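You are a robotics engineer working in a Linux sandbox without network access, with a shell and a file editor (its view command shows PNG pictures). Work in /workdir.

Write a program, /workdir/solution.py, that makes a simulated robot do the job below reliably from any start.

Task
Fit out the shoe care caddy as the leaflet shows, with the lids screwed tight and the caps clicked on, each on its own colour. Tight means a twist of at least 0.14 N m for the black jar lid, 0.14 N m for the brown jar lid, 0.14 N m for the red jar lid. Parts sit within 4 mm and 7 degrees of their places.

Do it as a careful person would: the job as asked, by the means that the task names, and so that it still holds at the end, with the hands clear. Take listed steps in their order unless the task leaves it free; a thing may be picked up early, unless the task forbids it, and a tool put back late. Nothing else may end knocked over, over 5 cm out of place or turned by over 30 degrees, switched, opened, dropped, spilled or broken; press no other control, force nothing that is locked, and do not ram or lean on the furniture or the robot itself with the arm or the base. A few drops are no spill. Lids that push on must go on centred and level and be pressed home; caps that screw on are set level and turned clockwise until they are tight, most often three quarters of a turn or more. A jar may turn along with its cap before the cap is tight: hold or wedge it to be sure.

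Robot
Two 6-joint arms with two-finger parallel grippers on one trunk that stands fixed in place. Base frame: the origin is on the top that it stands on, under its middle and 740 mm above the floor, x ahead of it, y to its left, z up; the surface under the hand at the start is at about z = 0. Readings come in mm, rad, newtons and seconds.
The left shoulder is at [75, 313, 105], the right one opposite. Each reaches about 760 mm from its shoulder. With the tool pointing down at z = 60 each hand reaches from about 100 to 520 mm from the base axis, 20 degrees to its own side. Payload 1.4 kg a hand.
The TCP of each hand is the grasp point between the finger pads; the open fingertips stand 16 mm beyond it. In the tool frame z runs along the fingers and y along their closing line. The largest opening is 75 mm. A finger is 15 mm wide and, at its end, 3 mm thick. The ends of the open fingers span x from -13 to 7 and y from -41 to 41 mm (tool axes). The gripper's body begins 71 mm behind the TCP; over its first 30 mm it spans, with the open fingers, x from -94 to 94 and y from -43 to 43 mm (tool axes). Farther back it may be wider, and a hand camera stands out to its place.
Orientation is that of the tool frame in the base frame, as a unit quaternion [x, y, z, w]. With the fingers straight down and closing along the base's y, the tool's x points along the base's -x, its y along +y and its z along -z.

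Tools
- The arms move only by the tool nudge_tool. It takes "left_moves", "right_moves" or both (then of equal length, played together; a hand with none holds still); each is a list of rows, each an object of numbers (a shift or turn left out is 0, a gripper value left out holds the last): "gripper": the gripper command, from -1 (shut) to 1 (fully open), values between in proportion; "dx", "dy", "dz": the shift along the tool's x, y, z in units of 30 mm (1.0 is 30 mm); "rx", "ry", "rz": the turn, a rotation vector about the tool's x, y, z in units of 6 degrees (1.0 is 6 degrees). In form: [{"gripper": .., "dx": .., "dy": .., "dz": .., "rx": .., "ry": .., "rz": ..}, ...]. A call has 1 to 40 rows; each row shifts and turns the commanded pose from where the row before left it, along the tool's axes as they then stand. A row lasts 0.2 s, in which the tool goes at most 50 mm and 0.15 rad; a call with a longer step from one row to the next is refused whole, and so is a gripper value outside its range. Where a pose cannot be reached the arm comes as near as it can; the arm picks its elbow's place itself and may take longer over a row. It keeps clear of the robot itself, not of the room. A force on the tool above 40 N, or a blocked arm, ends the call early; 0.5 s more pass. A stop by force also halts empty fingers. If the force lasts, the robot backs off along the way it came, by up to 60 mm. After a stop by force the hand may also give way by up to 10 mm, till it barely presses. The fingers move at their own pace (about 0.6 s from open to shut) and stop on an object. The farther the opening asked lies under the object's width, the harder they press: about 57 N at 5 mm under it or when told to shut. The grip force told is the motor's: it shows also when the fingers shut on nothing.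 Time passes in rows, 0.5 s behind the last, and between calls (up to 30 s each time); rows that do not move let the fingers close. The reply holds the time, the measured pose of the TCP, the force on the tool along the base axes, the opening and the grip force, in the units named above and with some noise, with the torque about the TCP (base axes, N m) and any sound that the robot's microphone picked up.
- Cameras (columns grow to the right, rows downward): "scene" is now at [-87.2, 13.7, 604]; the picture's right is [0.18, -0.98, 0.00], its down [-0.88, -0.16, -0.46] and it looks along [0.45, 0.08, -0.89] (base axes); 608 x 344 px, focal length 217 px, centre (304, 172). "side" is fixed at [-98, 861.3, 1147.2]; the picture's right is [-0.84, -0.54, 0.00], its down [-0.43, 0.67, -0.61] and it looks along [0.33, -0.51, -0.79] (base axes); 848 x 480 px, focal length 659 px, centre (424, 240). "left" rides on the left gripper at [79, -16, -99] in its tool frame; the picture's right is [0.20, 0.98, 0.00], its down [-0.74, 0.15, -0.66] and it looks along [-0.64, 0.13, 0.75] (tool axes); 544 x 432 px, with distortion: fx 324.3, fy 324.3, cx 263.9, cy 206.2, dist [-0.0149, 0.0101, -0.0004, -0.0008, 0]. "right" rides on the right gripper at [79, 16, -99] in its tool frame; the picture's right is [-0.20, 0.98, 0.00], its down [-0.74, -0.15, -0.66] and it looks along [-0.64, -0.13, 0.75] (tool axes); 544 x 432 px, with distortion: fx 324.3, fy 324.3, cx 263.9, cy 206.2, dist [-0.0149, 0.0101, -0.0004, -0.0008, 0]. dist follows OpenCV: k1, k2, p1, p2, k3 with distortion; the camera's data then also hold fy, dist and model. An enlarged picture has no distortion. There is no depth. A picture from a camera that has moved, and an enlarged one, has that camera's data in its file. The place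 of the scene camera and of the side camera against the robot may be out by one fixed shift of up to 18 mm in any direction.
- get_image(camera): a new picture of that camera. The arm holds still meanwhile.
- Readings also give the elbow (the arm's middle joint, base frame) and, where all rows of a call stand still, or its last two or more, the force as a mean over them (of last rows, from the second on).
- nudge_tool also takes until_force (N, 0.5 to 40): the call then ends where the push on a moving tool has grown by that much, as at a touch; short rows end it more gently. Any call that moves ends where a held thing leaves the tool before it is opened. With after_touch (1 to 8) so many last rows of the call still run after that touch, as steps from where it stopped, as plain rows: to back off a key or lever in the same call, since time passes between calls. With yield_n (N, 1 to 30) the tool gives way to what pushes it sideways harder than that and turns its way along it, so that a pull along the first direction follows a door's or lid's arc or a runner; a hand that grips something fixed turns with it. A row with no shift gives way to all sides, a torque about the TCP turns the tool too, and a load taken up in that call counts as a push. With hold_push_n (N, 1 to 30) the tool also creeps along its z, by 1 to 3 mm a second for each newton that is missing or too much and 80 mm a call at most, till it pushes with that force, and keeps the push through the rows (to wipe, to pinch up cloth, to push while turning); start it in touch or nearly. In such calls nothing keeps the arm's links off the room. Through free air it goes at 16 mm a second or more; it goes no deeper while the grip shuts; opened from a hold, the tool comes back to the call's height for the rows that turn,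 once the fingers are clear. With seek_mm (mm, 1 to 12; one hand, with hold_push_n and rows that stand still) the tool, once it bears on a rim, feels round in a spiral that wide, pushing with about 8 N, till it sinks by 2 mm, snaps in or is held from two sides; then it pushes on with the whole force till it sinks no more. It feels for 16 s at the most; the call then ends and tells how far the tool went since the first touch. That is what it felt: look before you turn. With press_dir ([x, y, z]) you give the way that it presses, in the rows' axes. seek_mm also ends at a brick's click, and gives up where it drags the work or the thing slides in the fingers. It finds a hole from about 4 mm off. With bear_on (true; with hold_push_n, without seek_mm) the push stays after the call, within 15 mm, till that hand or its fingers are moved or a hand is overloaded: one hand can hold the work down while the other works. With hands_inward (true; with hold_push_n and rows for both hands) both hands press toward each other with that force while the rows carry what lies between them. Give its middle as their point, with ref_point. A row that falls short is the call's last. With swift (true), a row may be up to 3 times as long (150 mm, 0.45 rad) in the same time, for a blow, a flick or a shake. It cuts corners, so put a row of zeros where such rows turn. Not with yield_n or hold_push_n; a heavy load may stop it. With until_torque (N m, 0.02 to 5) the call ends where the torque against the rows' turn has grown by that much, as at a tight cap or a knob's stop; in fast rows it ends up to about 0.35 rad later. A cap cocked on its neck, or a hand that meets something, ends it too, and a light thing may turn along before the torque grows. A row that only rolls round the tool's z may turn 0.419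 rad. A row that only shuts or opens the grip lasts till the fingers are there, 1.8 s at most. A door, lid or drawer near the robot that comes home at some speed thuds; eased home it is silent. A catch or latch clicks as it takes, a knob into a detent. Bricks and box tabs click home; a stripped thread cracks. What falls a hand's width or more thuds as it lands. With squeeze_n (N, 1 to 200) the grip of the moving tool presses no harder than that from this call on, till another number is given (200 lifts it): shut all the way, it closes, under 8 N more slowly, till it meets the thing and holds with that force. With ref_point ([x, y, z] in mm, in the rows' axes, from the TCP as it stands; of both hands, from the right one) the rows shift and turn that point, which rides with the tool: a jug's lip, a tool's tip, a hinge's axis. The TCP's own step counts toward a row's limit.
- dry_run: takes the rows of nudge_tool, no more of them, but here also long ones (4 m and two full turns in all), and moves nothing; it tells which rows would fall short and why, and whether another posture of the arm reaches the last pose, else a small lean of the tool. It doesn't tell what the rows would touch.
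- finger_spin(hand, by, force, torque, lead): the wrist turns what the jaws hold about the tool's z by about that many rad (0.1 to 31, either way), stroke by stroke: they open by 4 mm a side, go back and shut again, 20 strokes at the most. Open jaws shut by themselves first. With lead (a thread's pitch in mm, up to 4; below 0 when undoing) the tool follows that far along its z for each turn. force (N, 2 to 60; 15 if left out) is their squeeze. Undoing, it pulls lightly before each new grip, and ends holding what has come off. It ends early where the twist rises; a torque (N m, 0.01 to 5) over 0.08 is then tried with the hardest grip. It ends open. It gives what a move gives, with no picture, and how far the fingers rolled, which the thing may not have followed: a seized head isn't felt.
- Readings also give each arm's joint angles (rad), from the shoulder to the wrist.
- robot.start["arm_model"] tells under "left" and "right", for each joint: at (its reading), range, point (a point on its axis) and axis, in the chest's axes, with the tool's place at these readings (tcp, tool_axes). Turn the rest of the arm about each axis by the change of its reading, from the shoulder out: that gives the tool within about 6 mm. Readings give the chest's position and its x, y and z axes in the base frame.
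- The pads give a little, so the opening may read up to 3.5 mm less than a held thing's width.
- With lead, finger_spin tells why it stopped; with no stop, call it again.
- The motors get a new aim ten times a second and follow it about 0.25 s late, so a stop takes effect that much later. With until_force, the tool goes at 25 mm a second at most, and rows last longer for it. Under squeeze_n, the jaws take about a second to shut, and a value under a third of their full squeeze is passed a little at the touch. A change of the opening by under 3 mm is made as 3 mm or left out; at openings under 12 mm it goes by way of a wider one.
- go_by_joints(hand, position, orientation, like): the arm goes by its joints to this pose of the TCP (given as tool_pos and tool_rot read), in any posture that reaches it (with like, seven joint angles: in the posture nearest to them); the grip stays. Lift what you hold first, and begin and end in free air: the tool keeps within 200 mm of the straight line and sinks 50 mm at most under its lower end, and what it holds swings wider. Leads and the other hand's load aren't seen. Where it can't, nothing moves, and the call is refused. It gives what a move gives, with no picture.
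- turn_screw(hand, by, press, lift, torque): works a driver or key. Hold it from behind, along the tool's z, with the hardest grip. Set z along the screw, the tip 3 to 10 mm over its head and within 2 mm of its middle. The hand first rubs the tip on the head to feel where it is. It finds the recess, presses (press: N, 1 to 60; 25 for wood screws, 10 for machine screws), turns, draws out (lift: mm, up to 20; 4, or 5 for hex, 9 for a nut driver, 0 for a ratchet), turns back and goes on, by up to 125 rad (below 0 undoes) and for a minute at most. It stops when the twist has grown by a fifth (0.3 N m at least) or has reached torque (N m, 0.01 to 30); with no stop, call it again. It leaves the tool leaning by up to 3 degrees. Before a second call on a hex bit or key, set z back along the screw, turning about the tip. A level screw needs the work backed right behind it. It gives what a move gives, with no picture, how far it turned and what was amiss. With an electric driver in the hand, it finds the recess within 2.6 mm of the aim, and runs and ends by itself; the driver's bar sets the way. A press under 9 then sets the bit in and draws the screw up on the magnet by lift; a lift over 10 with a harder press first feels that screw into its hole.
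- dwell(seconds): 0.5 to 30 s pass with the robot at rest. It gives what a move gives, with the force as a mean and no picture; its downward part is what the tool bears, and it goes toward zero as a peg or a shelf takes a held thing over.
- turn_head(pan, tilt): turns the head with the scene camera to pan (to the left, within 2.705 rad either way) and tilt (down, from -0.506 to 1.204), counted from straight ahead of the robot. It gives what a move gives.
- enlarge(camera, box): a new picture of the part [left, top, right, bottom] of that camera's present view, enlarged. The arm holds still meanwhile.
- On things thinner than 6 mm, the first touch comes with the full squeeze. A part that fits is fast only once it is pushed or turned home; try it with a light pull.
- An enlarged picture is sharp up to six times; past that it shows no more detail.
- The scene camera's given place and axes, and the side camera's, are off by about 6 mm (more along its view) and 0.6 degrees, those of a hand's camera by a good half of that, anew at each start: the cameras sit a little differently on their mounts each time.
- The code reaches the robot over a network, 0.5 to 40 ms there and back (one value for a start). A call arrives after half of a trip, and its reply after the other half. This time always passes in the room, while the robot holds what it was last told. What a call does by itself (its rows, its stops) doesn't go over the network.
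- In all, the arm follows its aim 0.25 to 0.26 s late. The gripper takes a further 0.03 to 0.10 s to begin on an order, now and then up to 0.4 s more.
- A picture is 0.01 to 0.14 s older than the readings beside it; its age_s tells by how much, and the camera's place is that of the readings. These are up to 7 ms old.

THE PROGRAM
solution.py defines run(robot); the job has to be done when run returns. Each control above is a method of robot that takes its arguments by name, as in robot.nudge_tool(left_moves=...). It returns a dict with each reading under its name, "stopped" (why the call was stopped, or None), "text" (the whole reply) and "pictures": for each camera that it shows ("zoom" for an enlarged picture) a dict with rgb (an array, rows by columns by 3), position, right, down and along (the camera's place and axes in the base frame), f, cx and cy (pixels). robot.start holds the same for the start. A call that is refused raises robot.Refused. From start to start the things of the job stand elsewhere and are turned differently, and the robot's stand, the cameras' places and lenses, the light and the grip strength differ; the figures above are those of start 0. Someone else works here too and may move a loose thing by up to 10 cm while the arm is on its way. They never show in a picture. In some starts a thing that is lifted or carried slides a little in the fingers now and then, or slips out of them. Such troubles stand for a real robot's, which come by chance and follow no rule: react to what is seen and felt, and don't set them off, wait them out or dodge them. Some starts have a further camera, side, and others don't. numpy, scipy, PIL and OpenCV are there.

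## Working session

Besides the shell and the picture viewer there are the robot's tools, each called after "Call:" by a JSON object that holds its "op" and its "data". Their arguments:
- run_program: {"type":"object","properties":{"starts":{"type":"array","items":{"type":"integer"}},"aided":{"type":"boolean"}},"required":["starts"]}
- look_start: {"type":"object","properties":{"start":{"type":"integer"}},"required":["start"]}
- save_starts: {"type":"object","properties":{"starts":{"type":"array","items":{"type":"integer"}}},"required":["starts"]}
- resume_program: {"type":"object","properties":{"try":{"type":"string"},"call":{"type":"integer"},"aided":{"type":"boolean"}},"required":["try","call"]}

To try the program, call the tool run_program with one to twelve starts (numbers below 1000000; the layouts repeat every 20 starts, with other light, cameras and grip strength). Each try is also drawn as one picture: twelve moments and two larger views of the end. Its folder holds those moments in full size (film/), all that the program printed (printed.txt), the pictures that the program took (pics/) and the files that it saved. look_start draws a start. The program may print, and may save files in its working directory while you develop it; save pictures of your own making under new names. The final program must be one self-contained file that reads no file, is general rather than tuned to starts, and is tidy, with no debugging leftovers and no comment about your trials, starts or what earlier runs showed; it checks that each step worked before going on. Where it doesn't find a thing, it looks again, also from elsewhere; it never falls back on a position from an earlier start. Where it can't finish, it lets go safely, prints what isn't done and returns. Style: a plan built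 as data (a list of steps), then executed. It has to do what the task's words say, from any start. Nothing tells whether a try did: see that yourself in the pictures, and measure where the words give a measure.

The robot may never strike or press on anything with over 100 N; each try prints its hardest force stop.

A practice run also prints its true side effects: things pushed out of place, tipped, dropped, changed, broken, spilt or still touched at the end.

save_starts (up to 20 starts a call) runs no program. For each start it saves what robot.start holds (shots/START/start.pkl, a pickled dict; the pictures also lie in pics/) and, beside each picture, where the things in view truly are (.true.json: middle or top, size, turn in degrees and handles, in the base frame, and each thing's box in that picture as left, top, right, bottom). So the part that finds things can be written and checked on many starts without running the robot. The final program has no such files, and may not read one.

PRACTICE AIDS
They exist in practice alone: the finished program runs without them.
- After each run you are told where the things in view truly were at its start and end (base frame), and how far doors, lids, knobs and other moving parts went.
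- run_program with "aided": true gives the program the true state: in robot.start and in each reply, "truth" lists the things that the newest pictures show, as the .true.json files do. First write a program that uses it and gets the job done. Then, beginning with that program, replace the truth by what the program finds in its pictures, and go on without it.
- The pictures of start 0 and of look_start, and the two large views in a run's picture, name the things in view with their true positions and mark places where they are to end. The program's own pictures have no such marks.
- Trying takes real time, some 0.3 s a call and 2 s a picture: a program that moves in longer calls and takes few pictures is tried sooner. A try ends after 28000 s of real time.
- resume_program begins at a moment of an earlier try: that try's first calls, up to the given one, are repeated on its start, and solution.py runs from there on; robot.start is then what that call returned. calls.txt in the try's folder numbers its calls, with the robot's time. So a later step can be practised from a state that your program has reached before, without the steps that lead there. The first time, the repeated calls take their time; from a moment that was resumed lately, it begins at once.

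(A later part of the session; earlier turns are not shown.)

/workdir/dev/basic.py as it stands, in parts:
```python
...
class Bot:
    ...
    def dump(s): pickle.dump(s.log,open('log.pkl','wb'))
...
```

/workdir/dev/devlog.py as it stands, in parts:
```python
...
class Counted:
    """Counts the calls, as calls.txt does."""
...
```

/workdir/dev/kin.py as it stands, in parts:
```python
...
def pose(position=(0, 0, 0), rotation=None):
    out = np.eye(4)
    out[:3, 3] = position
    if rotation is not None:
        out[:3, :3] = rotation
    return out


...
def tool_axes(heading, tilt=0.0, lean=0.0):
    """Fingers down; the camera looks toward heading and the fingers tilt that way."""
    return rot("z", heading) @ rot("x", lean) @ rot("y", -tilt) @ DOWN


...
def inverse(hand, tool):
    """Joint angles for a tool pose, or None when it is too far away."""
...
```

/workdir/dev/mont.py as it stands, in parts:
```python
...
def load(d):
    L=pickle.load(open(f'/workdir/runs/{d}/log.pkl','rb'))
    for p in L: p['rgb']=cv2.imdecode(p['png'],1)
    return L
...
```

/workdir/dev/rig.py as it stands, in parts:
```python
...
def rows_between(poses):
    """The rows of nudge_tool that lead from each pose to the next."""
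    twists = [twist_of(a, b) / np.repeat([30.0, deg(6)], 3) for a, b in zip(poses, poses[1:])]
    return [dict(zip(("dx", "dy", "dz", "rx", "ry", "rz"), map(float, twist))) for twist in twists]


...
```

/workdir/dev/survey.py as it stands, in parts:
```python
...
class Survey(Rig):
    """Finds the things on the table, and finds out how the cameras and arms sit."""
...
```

Call:
{"op": "run_program", "data": {"starts": [11,12]}}

```text
start 11: the program ran to its end; ended at 82 s after 17 calls; force stops 0; side effects: none; picture: runs/011_start11/film.png
truly, at the start (base frame, mm): shoe care caddy middle [269.0, 74.0, 25.0], turned 163.0 degrees; slotted divider middle [351.0, 385.0, 29.0], turned -89.0 degrees; slotted divider middle [296.0, 384.0, 29.0], turned -89.0 degrees; handle panel middle [406.0, 386.0, 66.0], turned -89.0 degrees; black dauber middle [229.0, 418.0, 64.0], turned -89.0 degrees; brown dauber middle [230.0, 348.0, 64.0], turned -89.0 degrees; red dauber middle [228.0, 488.0, 64.0], turned -89.0 degrees; shoe horn middle [230.0, 283.0, 64.0], turned -89.0 degrees; black polish jar middle [309.0, -132.0, 31.0], turned 136.0 degrees; brown polish jar middle [290.0, -236.0, 31.0], turned -94.0 degrees; red polish jar middle [290.0, -334.0, 31.0], turned -29.0 degrees; white cleaner bottle middle [373.0, -273.0, 55.0], turned -94.0 degrees; blue gloss bottle middle [368.0, -332.0, 55.0], turned -94.0 degrees; black jar lid middle [207.0, -230.0, 16.0], turned -94.0 degrees; brown jar lid middle [181.0, -315.0, 16.0], turned -8.0 degrees; red jar lid middle [196.0, -135.0, 16.0], turned 164.0 degrees
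truly, at the end (base frame, mm): shoe care caddy middle [269.0, 74.0, 25.0], turned 163.0 degrees; slotted divider middle [351.0, 385.0, 29.0], turned -89.0 degrees; slotted divider middle [296.0, 384.0, 29.0], turned -89.0 degrees; handle panel middle [406.0, 386.0, 66.0], turned -89.0 degrees; black dauber middle [229.0, 418.0, 64.0], turned -89.0 degrees; brown dauber middle [230.0, 348.0, 64.0], turned -89.0 degrees; red dauber middle [228.0, 488.0, 64.0], turned -89.0 degrees; shoe horn middle [230.0, 283.0, 64.0], turned -89.0 degrees; black polish jar middle [309.0, -132.0, 31.0], turned 136.0 degrees; brown polish jar middle [290.0, -236.0, 31.0], turned -94.0 degrees; red polish jar middle [290.0, -334.0, 31.0], turned -29.0 degrees; white cleaner bottle middle [373.0, -273.0, 55.0], turned -94.0 degrees; blue gloss bottle middle [368.0, -332.0, 55.0], turned -94.0 degrees; black jar lid middle [207.0, -230.0, 16.0], turned -94.0 degrees; brown jar lid middle [181.0, -315.0, 16.0], turned -8.0 degrees; red jar lid middle [196.0, -135.0, 16.0], turned 164.0 degrees
missing [] 17 41.796973397

start 12: the program ran to its end; ended at 92 s after 23 calls; force stops 0; side effects: none; picture: runs/011_start12/film.png
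truly, at the start (base frame, mm): shoe care caddy middle [330.0, 9.0, 25.0], turned -96.0 degrees; slotted divider middle [337.0, 333.0, 29.0], turned -90.0 degrees; slotted divider middle [282.0, 333.0, 29.0], turned -90.0 degrees; handle panel middle [392.0, 333.0, 66.0], turned -90.0 degrees; black dauber middle [215.0, 368.0, 64.0], turned -90.0 degrees; brown dauber middle [215.0, 298.0, 64.0], turned -90.0 degrees; red dauber middle [215.0, 438.0, 64.0], turned -90.0 degrees; shoe horn middle [215.0, 233.0, 64.0], turned -90.0 degrees; black polish jar middle [293.0, -210.0, 31.0], turned -90.0 degrees; brown polish jar middle [293.0, -293.0, 31.0], turned -90.0 degrees; red polish jar middle [280.0, -363.0, 31.0], turned 16.0 degrees; white cleaner bottle middle [378.0, -323.0, 55.0], turned -90.0 degrees; blue gloss bottle middle [374.0, -394.0, 55.0], turned 24.0 degrees; black jar lid middle [170.0, -284.0, 15.0], turned -80.0 degrees; brown jar lid middle [193.0, -382.0, 16.0], turned -156.0 degrees; red jar lid middle [210.0, -210.0, 16.0], turned -90.0 degrees
truly, at the end (base frame, mm): shoe care caddy middle [330.0, 9.0, 25.0], turned -96.0 degrees; slotted divider middle [337.0, 333.0, 29.0], turned -90.0 degrees; slotted divider middle [282.0, 333.0, 29.0], turned -90.0 degrees; handle panel middle [392.0, 333.0, 66.0], turned -90.0 degrees; black dauber middle [215.0, 368.0, 64.0], turned -90.0 degrees; brown dauber middle [215.0, 298.0, 64.0], turned -90.0 degrees; red dauber middle [215.0, 438.0, 64.0], turned -90.0 degrees; shoe horn middle [215.0, 233.0, 64.0], turned -90.0 degrees; black polish jar middle [293.0, -210.0, 31.0], turned -90.0 degrees; brown polish jar middle [293.0, -293.0, 31.0], turned -90.0 degrees; red polish jar middle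 [280.0, -363.0, 31.0], turned 16.0 degrees; white cleaner bottle middle [378.0, -323.0, 55.0], turned -90.0 degrees; blue gloss bottle middle [374.0, -394.0, 55.0], turned 24.0 degrees; black jar lid middle [170.0, -284.0, 15.0], turned -80.0 degrees; brown jar lid middle [193.0, -382.0, 16.0], turned -156.0 degrees; red jar lid middle [210.0, -210.0, 16.0], turned -90.0 degrees
missing [] 23 47.660932046
```

```bash
cd /workdir/runs; for s in 11 12; do grep -A100 -m1 "^#1[0-9] .* l nudge" 011_start$s/log.txt | cut -c1-130 | grep -v "dauber\|divider\|^view"; done; cd ../dev; python vv.py 011_start12 "[11,12,13,14,15,16]" 3 1.05
```

```text
#12 t=59.0 l nudge n=31   tool=[ 97.7  92.5 144.3] F=[ 0.9 -0.6  0.8] M=[ 0.05 -0.03  0.01] w=74.9 ff=0.1  left joints allow a tur
   fit v11 left: share 0.88 n 127 blur 0.4 d [ 0.   -0.07  0.04] [ 0.04  0.02 -0.04] chi 0.6
   fit v11 caddy: share 0.91 n 1239 blur 32.6 d [-5.29  0.93 -1.94] [ 1.07 -0.86  1.02] chi 0.8
   fit v11 rack: share 0.90 n 237 blur 0.8 d [ 0.15 -0.06  0.68] [ 0.15  0.09 -0.03] chi 1.1
   fit v11 mat: share 0.76 n 34 blur 0.8 d [-0.21 -0.39  0.7 ] [-0.08  0.03  0.04] chi 1.0
arm left [-1.44 -0.36  0.42  0.3   1.25  0.39 -0.01  0.01 -0.  ] [ 0.02 -0.    0.  ]
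#14 t=67.1 l nudge n=31   tool=[ 32.17 695.91 238.66] F=[-0.4  0.7  0.7] M=[-0.04 -0.02 -0.03] w=74.9 ff=0.0  left joints allow a 
#15 t=73.8 r nudge n=30   tool=[ 235.6 -100.9  148.7] F=[ 1.  -0.7 -0.6] M=[0.01 0.01 0.01] w=74.9 ff=0.0  right joints allow a tu
   fit v12 right: share 0.78 n 120 blur 0.4 d [-0.03  0.05  0.06] [-0.06  0.07  0.05] chi 0.9
   fit v12 caddy: share 0.93 n 878 blur 37.3 d [ 12.04 -12.74   7.43] [-1.92 -1.64  3.61] chi 1.3
   fit v12 mat: share 0.97 n 33 blur 1.0 d [-0.18  0.06 -0.43] [0.06 0.05 0.03] chi 0.7
arm right [ 0.41 -0.29  0.78  0.92 -2.12 -3.89 -0.01  0.02  0.  ] [-0.    0.02 -0.  ]
#17 t=81.6 r nudge n=30   tool=[  27.74 -692.16  236.66] F=[-0.3  1.9 -2.1] M=[-0.04 -0.01  0.06] w=74.9 ff=0.1  right joints allo
caddy True [266.33  73.04  -0.08] [  0.    0.  162.4]
rack True [409.17 382.99   0.02] [  0.    -0.   -90.34]
mat True [ 281.95 -238.41    0.01] [ 0.    0.   -5.06]
low tub True [ 299.57 -483.09    0.  ] [ 0.    0.   -1.01]
high tub True [309.96 654.68   0.  ] [-0.    0.   -0.96]
leaflet True [474.3   50.71   0.06] [ 0.   -0.   -0.53]
handle panel True [409.17 382.99   8.02] [  0.    -0.   -90.34]
black jar True [ 303.09 -133.94    7.99] [0.   0.   0.03]
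brown jar True [ 282.32 -238.76    7.98] [-0.    0.01  0.06]
red jar True [ 280.43 -336.53    7.98] [ 0.    0.   -0.04]
black lid True [ 199.02 -230.6     8.  ] [-0.    0.   -0.01]
brown lid True [ 170.94 -315.37    8.  ] [ 0.   -0.   -0.16]
red lid True [ 189.52 -135.31    7.98] [ 0.   -0.   -0.01]
white bottle True [ 364.67 -276.71    8.03] [0.   0.01 0.  ]
blue bottle True [ 359.34 -337.02    8.  ] [-0.01  0.01  0.01]
white cap True [430.43 -99.76   0.04] [-0.    0.    0.03]
blue cap True [ 395.84 -196.86    7.98] [-0.   -0.    0.03]
shoe horn True [231.58 284.03   8.01] [  0.    -0.   -90.34]
=== checkpoint 17 surveyed
#12 t=60.3 l nudge n=22   tool=[134.3 278.5 117.1] F=[-0.6  0.2 -0.9] M=[ 0.02 -0.04  0.03] w=75.0 ff=0.1  left hand out of reach,
   fit v11 left: share 0.74 n 125 blur 0.5 d [ 0.05 -0.1  -0.12] [ 0.04  0.02 -0.04] chi 0.5
   fit v11 rack: share 0.73 n 173 blur 34.1 d [-12.79 -20.47  -7.43] [-1.   -2.58  4.05] chi 1.5
   fit v11 caddy: share 0.80 n 216 blur 1.3 d [-0.76  1.67 -0.69] [-0.15  0.05  0.2 ] chi 1.8
arm left [-1.56  1.01 -0.24 -1.59  2.17 -3.05  0.   -0.01 -0.01] [-0.02 -0.03  0.01]
#14 t=63.7 l nudge n=11   tool=[165.74  29.61 140.87] F=[-0.2  1.1  0.3] M=[-0.01  0.    0.01] w=75.0 ff=0.1  left joints allow a 
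   fit v12 left: share 0.70 n 121 blur 0.3 d [0.02 0.01 0.16] [0.04 0.03 0.01] chi 0.8
   fit v12 caddy: share 0.81 n 864 blur 9.5 d [12.13 -7.62 -1.86] [-0.06 -1.58 -0.02] chi 5.4
   fit v12 rack: share 0.73 n 166 blur 0.8 d [ 0.02 -0.55 -1.08] [-0.11 -0.21 -0.02] chi 1.7
   fit v12 mat: share 0.56 n 32 blur 0.8 d [-0.14 -0.12  0.33] [-0.04  0.01 -0.02] chi 0.4
arm left [-0.89 -1.17  0.36  0.38  2.51 -3.52  1.45 -0.04 -0.23] [-0.12  0.42  0.33]
#16 t=67.6 l nudge n=12   tool=[253.79 192.49 113.61] F=[0.9 0.1 1.1] M=[ 0.02 -0.01 -0.03] w=75.0 ff=0.1  left joints allow a tur
   fit v13 left: share 0.77 n 117 blur 0.3 d [ 0.01 -0.04 -0.04] [-0.   -0.04 -0.03] chi 0.5
   fit v13 caddy: share 0.79 n 1145 blur 1.5 d [ 0.89  0.77 -0.51] [-0.12 -0.08  0.34] chi 2.2
   fit v13 rack: share 0.91 n 56 blur 0.7 d [ 0.16 -0.01 -0.05] [ 0.01 -0.01 -0.01] chi 0.4
arm left [-0.83 -1.25  0.39  0.32  2.53 -3.67  1.47 -0.04 -0.24] [ 0.39  0.04 -0.15]
#18 t=74.3 l nudge n=27   tool=[ 22.5  695.69 235.86] F=[-0.4  1.6  0.9] M=[-0.06 -0.02  0.01] w=75.0 ff=0.0  left joints allow a 
#19 t=79.6 r nudge n=25   tool=[ 134.8 -267.3  122.1] F=[ 0.7 -0.4  0.6] M=[0.02 0.   0.  ] w=75.0 ff=0.0  right hand out of reach
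   fit v14 right: share 0.67 n 118 blur 0.4 d [-0.13  0.03  0.19] [ 0.06 -0.06  0.04] chi 0.9
   fit v14 mat: share 0.73 n 70 blur 38.0 d [ 6.89 -9.91  6.59] [-1.52 -1.6  -0.39] chi 0.7
   fit v14 caddy: share 0.66 n 295 blur 43.2 d [ 9.8  12.69 -0.72] [ 2.09 -1.29 -0.64] chi 0.8
arm right [ 0.51  0.8  -0.2   0.75  2.01 -0.24  0.   -0.01  0.  ] [-0.    0.01 -0.01]
#21 t=84.3 r nudge n=15   tool=[ 264.9  -142.85  145.82] F=[-1.5 -1.1  0. ] M=[ 0.03 -0.01  0.02] w=75.0 ff=0.0  right joints allo
   fit v15 right: share 0.71 n 119 blur 0.3 d [-0.03  0.02 -0.06] [-0.02  0.    0.01] chi 0.6
   fit v15 caddy: share 0.79 n 1183 blur 4.0 d [-6.41 -3.58 -0.84] [0.59 0.38 0.26] chi 2.9
   fit v15 mat: share 0.89 n 56 blur 0.9 d [ 0.11  1.17 -0.71] [ 0.1  -0.08  0.15] chi 2.2
arm right [-1.1   0.18 -0.4   1.72  2.41  1.    0.45 -0.01 -0.09] [ 0.22 -0.2  -0.11]
#23 t=92.1 r nudge n=28   tool=[  29.44 -694.67  234.64] F=[-0.2 -2.   1.4] M=[ 0.06 -0.03  0.02] w=75.0 ff=0.2  right joints allo
caddy True [327.43  13.35  -0.15] [ -0.01   0.01 -96.08]
rack True [389.68 337.43   0.05] [ -0.01  -0.   -90.26]
mat True [ 288.7  -289.39    0.1 ] [ 0.01  0.   -0.26]
low tub True [ 307.57 -526.87   -0.  ] [-0.   -0.   -0.02]
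high tub True [300.56 612.08  -0.  ] [-0.   -0.   -0.05]
leaflet True [465.67  25.01   0.02] [-0.   -0.    2.22]
handle panel True [389.68 337.43   8.05] [ -0.01  -0.   -90.26]
black jar True [ 290.29 -206.23    7.98] [ 0.    0.01 -0.  ]
brown jar True [ 289.86 -289.51    7.98] [ 0.    0.01 -0.  ]
red jar True [ 277.63 -359.67    7.97] [ 0.01  0.   -0.01]
black lid True [ 171.92 -283.72    1.77] [ -0.64 -11.09  -0.09]
brown lid True [ 190.65 -379.11    8.  ] [-0.   -0.   -0.02]
red lid True [ 207.18 -205.8     7.99] [-0.   -0.01  0.  ]
white bottle True [ 375.17 -320.18    8.02] [-0.    0.   -0.01]
blue bottle True [ 371.62 -391.44    7.98] [-0.02  0.   -0.01]
white cap True [ 443.93 -274.45    0.01] [-0.    0.   -0.01]
blue cap True [ 368.75 -269.87    7.99] [ 0.  0. -0.]
shoe horn True [212.23 238.23   8.07] [ -0.01  -0.   -90.26]
=== checkpoint 23 surveyedTraceback (most recent call last):
  File "/workdir/dev/vv.py", line 30, in <module>
    montage([show(a[1],abs(n),float(a[4]),crop,n<0) for n in ns],int(a[3]),labels=ns)
             ~~~~^^^^^^^^^^^^^^^^^^^^^^^^^^^^^^^^^^
  File "/workdir/dev/vv.py", line 20, in show
    v,p,fits=loadview(r,n); S=shapes()
             ~~~~~~~~^^^^^
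  File "/workdir/dev/vv.py", line 12, in loadview
    p=pickle.load(open(f'{rundir(r)}/v/{n}.pkl','rb')); p['rgb']=cv2.imdecode(p['png'],1); fits=[]
                  ~~~~^^^^^^^^^^^^^^^^^^^^^^^^^^^^^^^
FileNotFoundError: [Errno 2] No such file or directory: '/workdir/runs/011_start12/v/16.pkl'
```

View /workdir/pics/m.png

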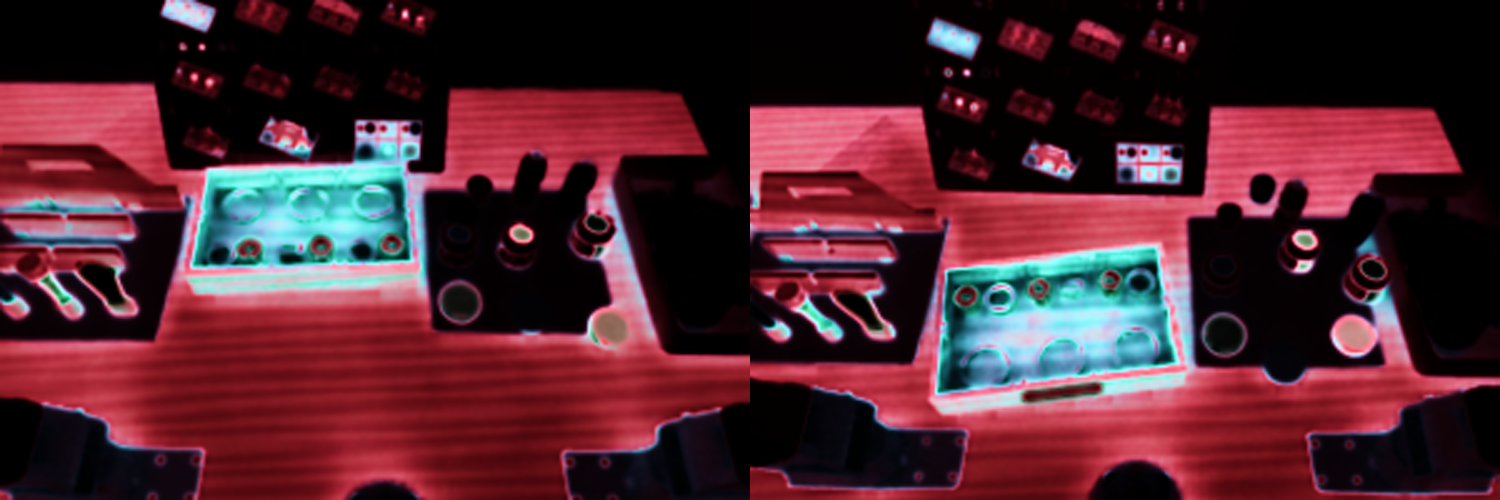

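```bash
cd /workdir/runs; grep "out of reach" 011_start12/log.txt | cut -c1-600; cd ../dev;  python - <<'EOF'
from kin import *
import pickle
np.set_printoptions(precision=2,suppress=True)
for n,h in((11,'left'),(14,'right')):
    p=pickle.load(open(f'/workdir/runs/011_start12/v/{n}.pkl','rb')); print(inverse(h,p['arms'][h][2]))
s=pickle.load(open('/workdir/shots/0/start.pkl','rb'))
print([j['range'] for j in s['arm_model']['left']['joints']] if 'joints' in s['arm_model']['left'] else s['arm_model']['left'])
EOF
python vv.py 011_start12 "[11,12,13,14,15]" 3 1.05
```

```text
#12 t=60.3 l nudge n=22   tool=[134.3 278.5 117.1] F=[-0.6  0.2 -0.9] M=[ 0.02 -0.04  0.03] w=75.0 ff=0.1  left hand out of reach, approached as far as the arm can: row 21 (row 21: the arm would meet the robot's body; short by 6.0 mm and 0.017 rad) | left joints allow a turn about the tool's z of: [0.349, 0.0]
#19 t=79.6 r nudge n=25   tool=[ 134.8 -267.3  122.1] F=[ 0.7 -0.4  0.6] M=[0.02 0.   0.  ] w=75.0 ff=0.0  right hand out of reach, approached as far as the arm can: row 23 (row 23: the arm would meet the robot's body; short by 20.0 mm and 0.07 rad) | right joints allow a turn about the tool's z of: [0.0, -0.524]
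[-0.2  -0.78  2.32  1.44  0.06  0.36]
[ 0.33 -0.78  2.29  1.44 -0.07 -0.43]
{'at': [-0.70494, 0.45291, 0.0, 1.29765, 1.38405, 1.57813, -0.70354], 'range': [[-2.58309, 3.01942], [-1.53589, 2.05949], [0.0, 0.0], [0.03491, 3.05433], [-1.53589, 1.53589], [0.03491, 3.10669], [-2.05949, 2.05949]], 'point': [[60.0, 300.0, -40.9], [75.2, 312.9, 0.0], [75.2, 312.9, 0.0], [163.2, 387.8, 237.4], [355.0, 550.9, 252.7], [385.5, 576.9, 178.9], [355.4, 551.7, 143.4]], 'axis': [[0.0, 0.0, -1.0], [-0.648, 0.7617, 0.0], [0.0, 0.0, 0.0], [-0.648, 0.7617, 0.0], [-0.648, 0.7617, 0.0], [0.7617, 0.648, 0.007], [-0.0006, -0.0101, 0.9999]], 'slides': [False, False, False, False, False, False, False], 'tcp': [311.5, 552.9, 12.3], 'tool_axes': [[-1.0, -0.0014, -0.0006], [-0.0014, 0.9999, 0.0101], [0.0006, 0.0101, -0.9999]]}
```

View /workdir/pics/m.png

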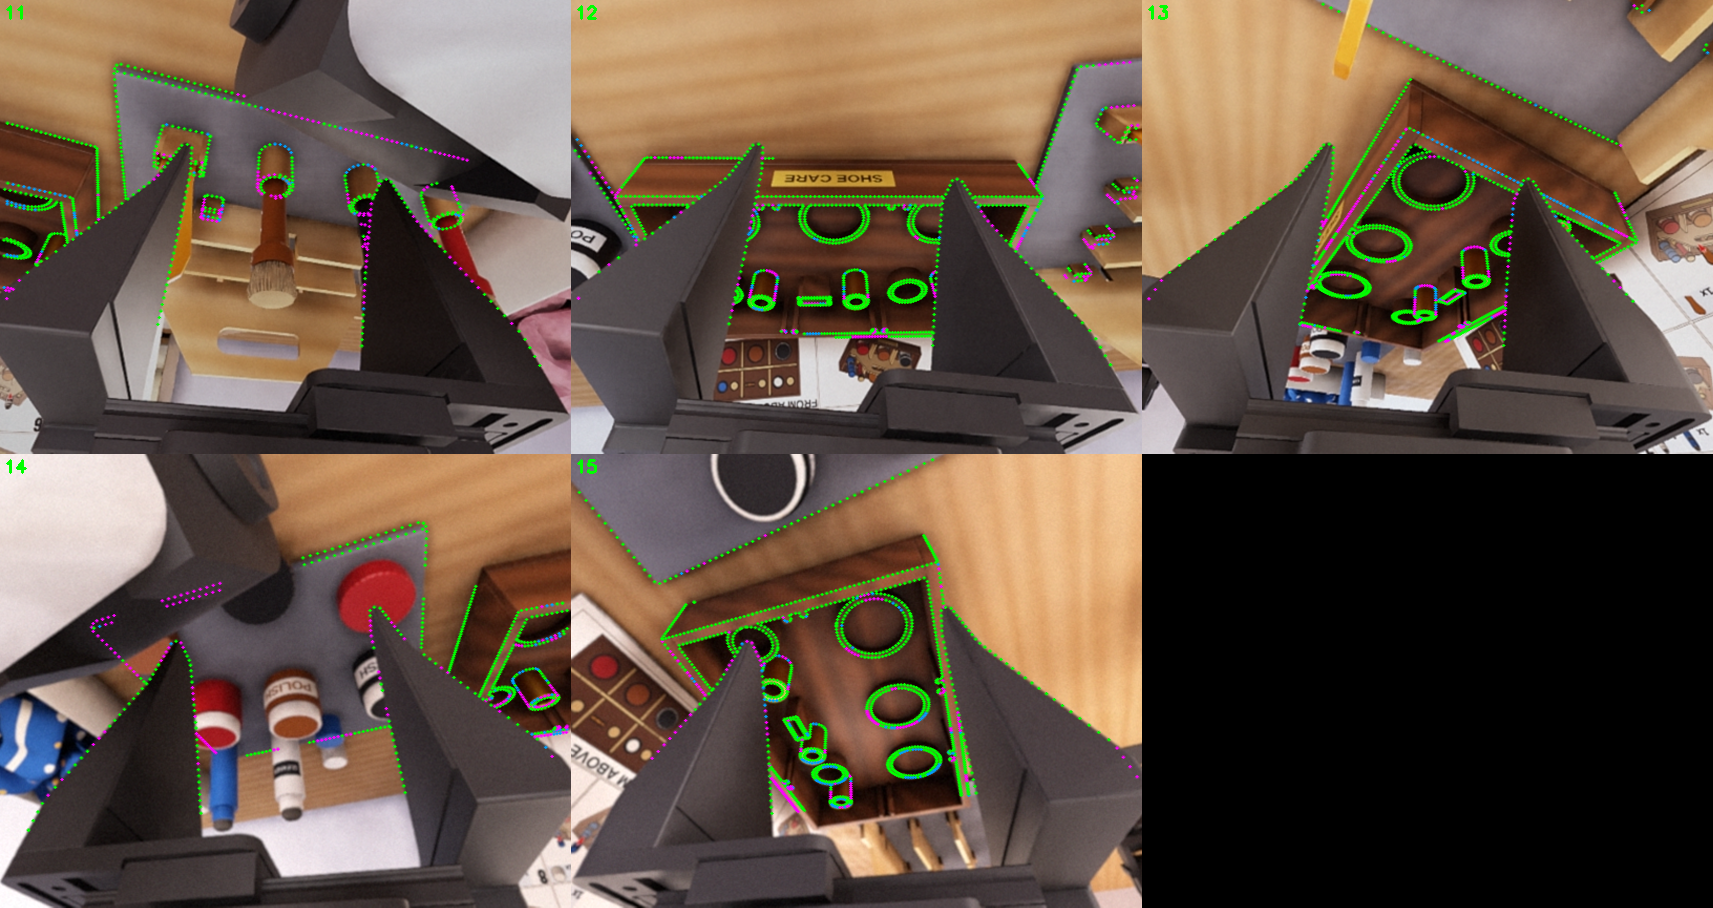

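```bash
cd /workdir; cat > solution.py <<'EOF'
import os
os.environ['OMP_NUM_THREADS']='1'
import sys
sys.path.insert(0,'/workdir/dev')
from survey import *
def run(robot):
    s=Survey(Counted(robot)); arm=s.arms[1]; out=[]
    for roll in (0,45,-45,90,-90,112,-112):
      for tilt in (-30,-15,0,15,35):
        for z in (20,70,130):
          for mode in (0,1):
            if mode and (roll==0 or tilt==0): continue
            R=tool_axes(deg(roll),deg(tilt)) if mode==0 else rot('y',-deg(tilt))@tool_axes(deg(roll))
            P=[pose([60+r,-300,z],R) for r in range(260,30,-8)]
            r=robot.dry_run(right_moves=rows_between([arm.reading]+P))
            out.append((roll,tilt,z,mode,P,r['text']))
    pickle.dump(out,open('dry.pkl','wb'))
    print(out[7][-1][:1200])
EOF
```

```text
(no output)
```

Call:
{"op": "resume_program", "data": {"try": "runs/011_start12", "call": 21}}

```text
start 12: the program ran to its end; ended at 92 s after 177 calls; force stops 0; side effects: none; picture: runs/012_start12/film.png
truly, at the start (base frame, mm): shoe care caddy middle [330.0, 9.0, 25.0], turned -96.0 degrees; slotted divider middle [337.0, 333.0, 29.0], turned -90.0 degrees; slotted divider middle [282.0, 333.0, 29.0], turned -90.0 degrees; handle panel middle [392.0, 333.0, 66.0], turned -90.0 degrees; black dauber middle [215.0, 368.0, 64.0], turned -90.0 degrees; brown dauber middle [215.0, 298.0, 64.0], turned -90.0 degrees; red dauber middle [215.0, 438.0, 64.0], turned -90.0 degrees; shoe horn middle [215.0, 233.0, 64.0], turned -90.0 degrees; black polish jar middle [293.0, -210.0, 31.0], turned -90.0 degrees; brown polish jar middle [293.0, -293.0, 31.0], turned -90.0 degrees; red polish jar middle [280.0, -363.0, 31.0], turned 16.0 degrees;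 white cleaner bottle middle [378.0, -323.0, 55.0], turned -90.0 degrees; blue gloss bottle middle [374.0, -394.0, 55.0], turned 24.0 degrees; black jar lid middle [170.0, -284.0, 15.0], turned -80.0 degrees; brown jar lid middle [193.0, -382.0, 16.0], turned -156.0 degrees; red jar lid middle [210.0, -210.0, 16.0], turned -90.0 degrees
truly, at the end (base frame, mm): shoe care caddy middle [330.0, 9.0, 25.0], turned -96.0 degrees; slotted divider middle [337.0, 333.0, 29.0], turned -90.0 degrees; slotted divider middle [282.0, 333.0, 29.0], turned -90.0 degrees; handle panel middle [392.0, 333.0, 66.0], turned -90.0 degrees; black dauber middle [215.0, 368.0, 64.0], turned -90.0 degrees; brown dauber middle [215.0, 298.0, 64.0], turned -90.0 degrees; red dauber middle [215.0, 438.0, 64.0], turned -90.0 degrees; shoe horn middle [215.0, 233.0, 64.0], turned -90.0 degrees; black polish jar middle [293.0, -210.0, 31.0], turned -90.0 degrees; brown polish jar middle [293.0, -293.0, 31.0], turned -90.0 degrees; red polish jar middle [280.0, -363.0, 31.0], turned 16.0 degrees; white cleaner bottle middle [378.0, -323.0, 55.0], turned -90.0 degrees; blue gloss bottle middle [374.0, -394.0, 55.0], turned 24.0 degrees; black jar lid middle [170.0, -284.0, 15.0], turned -80.0 degrees; brown jar lid middle [193.0, -382.0, 16.0], turned -156.0 degrees; red jar lid middle [210.0, -210.0, 16.0], turned -90.0 degrees
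right hand would fall short: row 18, 19, 20, 21, 22, 23, 24, 25, 26, 27, 28, 29 (row 18: the arm would meet the robot's body; short by 11.0 mm and 0.0 rad; no clear posture reaches the last pose from here)
```

```bash
cd /workdir; ls; ls dev; wc -l dev/*.py; cat dev/kin.py
```

```text
dev
pics
runs
shots
solution.py
start0
tab.py
tab.txt
__pycache__
basic.py
belief.py
bundle.py
dbg.py
devlog.py
ed.py
f1.py
f2.py
f3.pkl
f3.py
g0.py
g1.pkl
g1.py
g2.py
g3.pkl
g3.py
g4.py
g5.py
g6.py
g7.py
h1.py
h2.py
h3.py
h4.py
h5.py
h6.py
k0.py
k1.py
kin.py
mock.py
models.py
mont.py
p1.py
parts.py
planning.py
rig.py
solid.py
survey.py
t1.py
t2.pkl
t2.py
t3.py
t4.py
t5.py
vision.py
vision_v1.txt
vv.py
    69 dev/basic.py
   167 dev/belief.py
    30 dev/bundle.py
    30 dev/dbg.py
    47 dev/devlog.py
     4 dev/ed.py
    13 dev/f1.py
    20 dev/f2.py
    39 dev/f3.py
    14 dev/g0.py
    40 dev/g1.py
    12 dev/g2.py
    19 dev/g3.py
    34 dev/g4.py
    39 dev/g5.py
    30 dev/g6.py
    61 dev/g7.py
    16 dev/h1.py
    13 dev/h2.py
    17 dev/h3.py
    41 dev/h4.py
    46 dev/h5.py
    36 dev/h6.py
    27 dev/k0.py
    18 dev/k1.py
   129 dev/kin.py
    40 dev/mock.py
   134 dev/models.py
    18 dev/mont.py
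    43 dev/p1.py
    85 dev/parts.py
   219 dev/planning.py
   150 dev/rig.py
   152 dev/solid.py
   204 dev/survey.py
    17 dev/t1.py
    21 dev/t2.py
    16 dev/t3.py
    11 dev/t4.py
    10 dev/t5.py
   339 dev/vision.py
    30 dev/vv.py
  2500 total
import numpy as np
from scipy.spatial.transform import Rotation

# ---------------------------------------------------------------- geometry

def rot(axis, angle):
    c, s = np.cos(angle), np.sin(angle)
    if axis == "x":
        return np.array([[1, 0, 0], [0, c, -s], [0, s, c]])
    if axis == "y":
        return np.array([[c, 0, s], [0, 1, 0], [-s, 0, c]])
    return np.array([[c, -s, 0], [s, c, 0], [0, 0, 1]])


def expm(vector):
    return Rotation.from_rotvec(vector).as_matrix()


def logm(matrix):
    return Rotation.from_matrix(matrix[:3, :3]).as_rotvec()


def pose(position=(0, 0, 0), rotation=None):
    out = np.eye(4)
    out[:3, 3] = position
    if rotation is not None:
        out[:3, :3] = rotation
    return out


def inv(frame):
    return pose(-frame[:3, :3].T @ frame[:3, 3], frame[:3, :3].T)


def apply(frame, points):
    return np.asarray(points, float) @ frame[:3, :3].T + frame[:3, 3]


def shifted(frame, shift):
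    return pose(frame[:3, 3] + shift, frame[:3, :3])


def unit(vector):
    vector = np.asarray(vector, float)
    return vector / (np.linalg.norm(vector, axis=-1, keepdims=True) + 1e-12)


def wrap(angle):
    return (angle + np.pi) % (2 * np.pi) - np.pi


def blend(a, b, share):
    return pose(a[:3, 3] + share * (b[:3, 3] - a[:3, 3]),
                a[:3, :3] @ expm(share * logm(a[:3, :3].T @ b[:3, :3])))


def gap(a, b):
    """Distance (mm) and angle (rad) between two poses."""
    return np.linalg.norm(a[:3, 3] - b[:3, 3]), np.linalg.norm(logm(a[:3, :3].T @ b[:3, :3]))


DOWN = np.diag([-1.0, 1.0, -1.0])
UP = np.array([0.0, 0.0, 1.0])
deg = np.radians


def tool_axes(heading, tilt=0.0, lean=0.0):
    """Fingers down; the camera looks toward heading and the fingers tilt that way."""
    return rot("z", heading) @ rot("x", lean) @ rot("y", -tilt) @ DOWN


# -------------------------------------------------------------- kinematics
# Joints: swing, shoulder, elbow, wrist pitch, wrist lean, roll, all with the
# same sense on both arms.

SIDE = {"left": 1.0, "right": -1.0}
UPPER, FORE, FORE_BEND, WRIST = 264.0, np.hypot(245.0, 60.0), np.arctan2(60.0, 245.0), 74.0
TOOL = np.array([44.0, 0.0, 166.3])
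LOW = np.array([-2.4, -1.5, 0.33, -1.5, -1.45, -2.03])
HIGH = np.array([2.4, 2.0, 3.0, 1.52, 1.45, 2.03])


def joints_of(hand, reading):
    q, s = reading, SIDE[hand]
    return np.array([-s * q[0], q[1], q[3], q[4], s * (q[5] - np.pi / 2), s * q[6]])


def chain(hand, q):
    """Tool pose, with a point on each joint's axis and those axes."""
    base = np.array([60.0, 300.0 * SIDE[hand], 105.0])
    swing = rot("z", q[0])
    shoulder = base + 20.0 * swing[:, 0]
    elbow = shoulder + UPPER * swing @ rot("y", q[1])[:, 2]
    knuckle = elbow + FORE * swing @ rot("y", q[1] + q[2] - FORE_BEND)[:, 2]
    pitched = swing @ rot("y", q[1] + q[2] + q[3] - np.pi)
    wrist = knuckle - WRIST * pitched[:, 2]
    leaned = pitched @ rot("x", q[4])
    axes = leaned @ rot("z", q[5]) @ DOWN
    points = np.array([base, shoulder, elbow, knuckle, wrist, wrist])
    spins = np.array([UP, swing[:, 1], swing[:, 1], swing[:, 1], pitched[:, 0], leaned[:, 2]])
    return pose(wrist + axes @ TOOL, axes), points, spins


def forward(hand, q):
    return chain(hand, q)[0]


def inverse(hand, tool):
    """Joint angles for a tool pose, or None when it is too far away."""
    wrist = tool[:3, 3] - tool[:3, :3] @ TOOL - [60.0, 300.0 * SIDE[hand], 105.0]
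    swing = np.arctan2(wrist[1], wrist[0])
    m = rot("z", -swing) @ tool[:3, :3] @ DOWN
    pitch = np.arctan2(m[0, 2], m[2, 2])
    lean = -np.arcsin(np.clip(m[1, 2], -1, 1))
    roll = np.arctan2(m[1, 0], m[1, 1])
    r = np.hypot(wrist[0], wrist[1]) - 20.0 + WRIST * np.sin(pitch)
    z = wrist[2] + WRIST * np.cos(pitch)
    cosine = (r * r + z * z - UPPER ** 2 - FORE ** 2) / (2 * UPPER * FORE)
    if abs(cosine) > 1:
        return None
    bend = np.arccos(cosine)
    shoulder = np.arctan2(r, z) - np.arctan2(FORE * np.sin(bend), UPPER + FORE * cosine)
    elbow = bend + FORE_BEND
    return np.array([swing, shoulder, elbow, pitch + np.pi - shoulder - elbow, lean, roll])


def slack(q):
    """How far the joints are from their limits (below 0: out of reach)."""
    return -1.0 if q is None else float(min((q - LOW).min(), (HIGH - q).min()))
```

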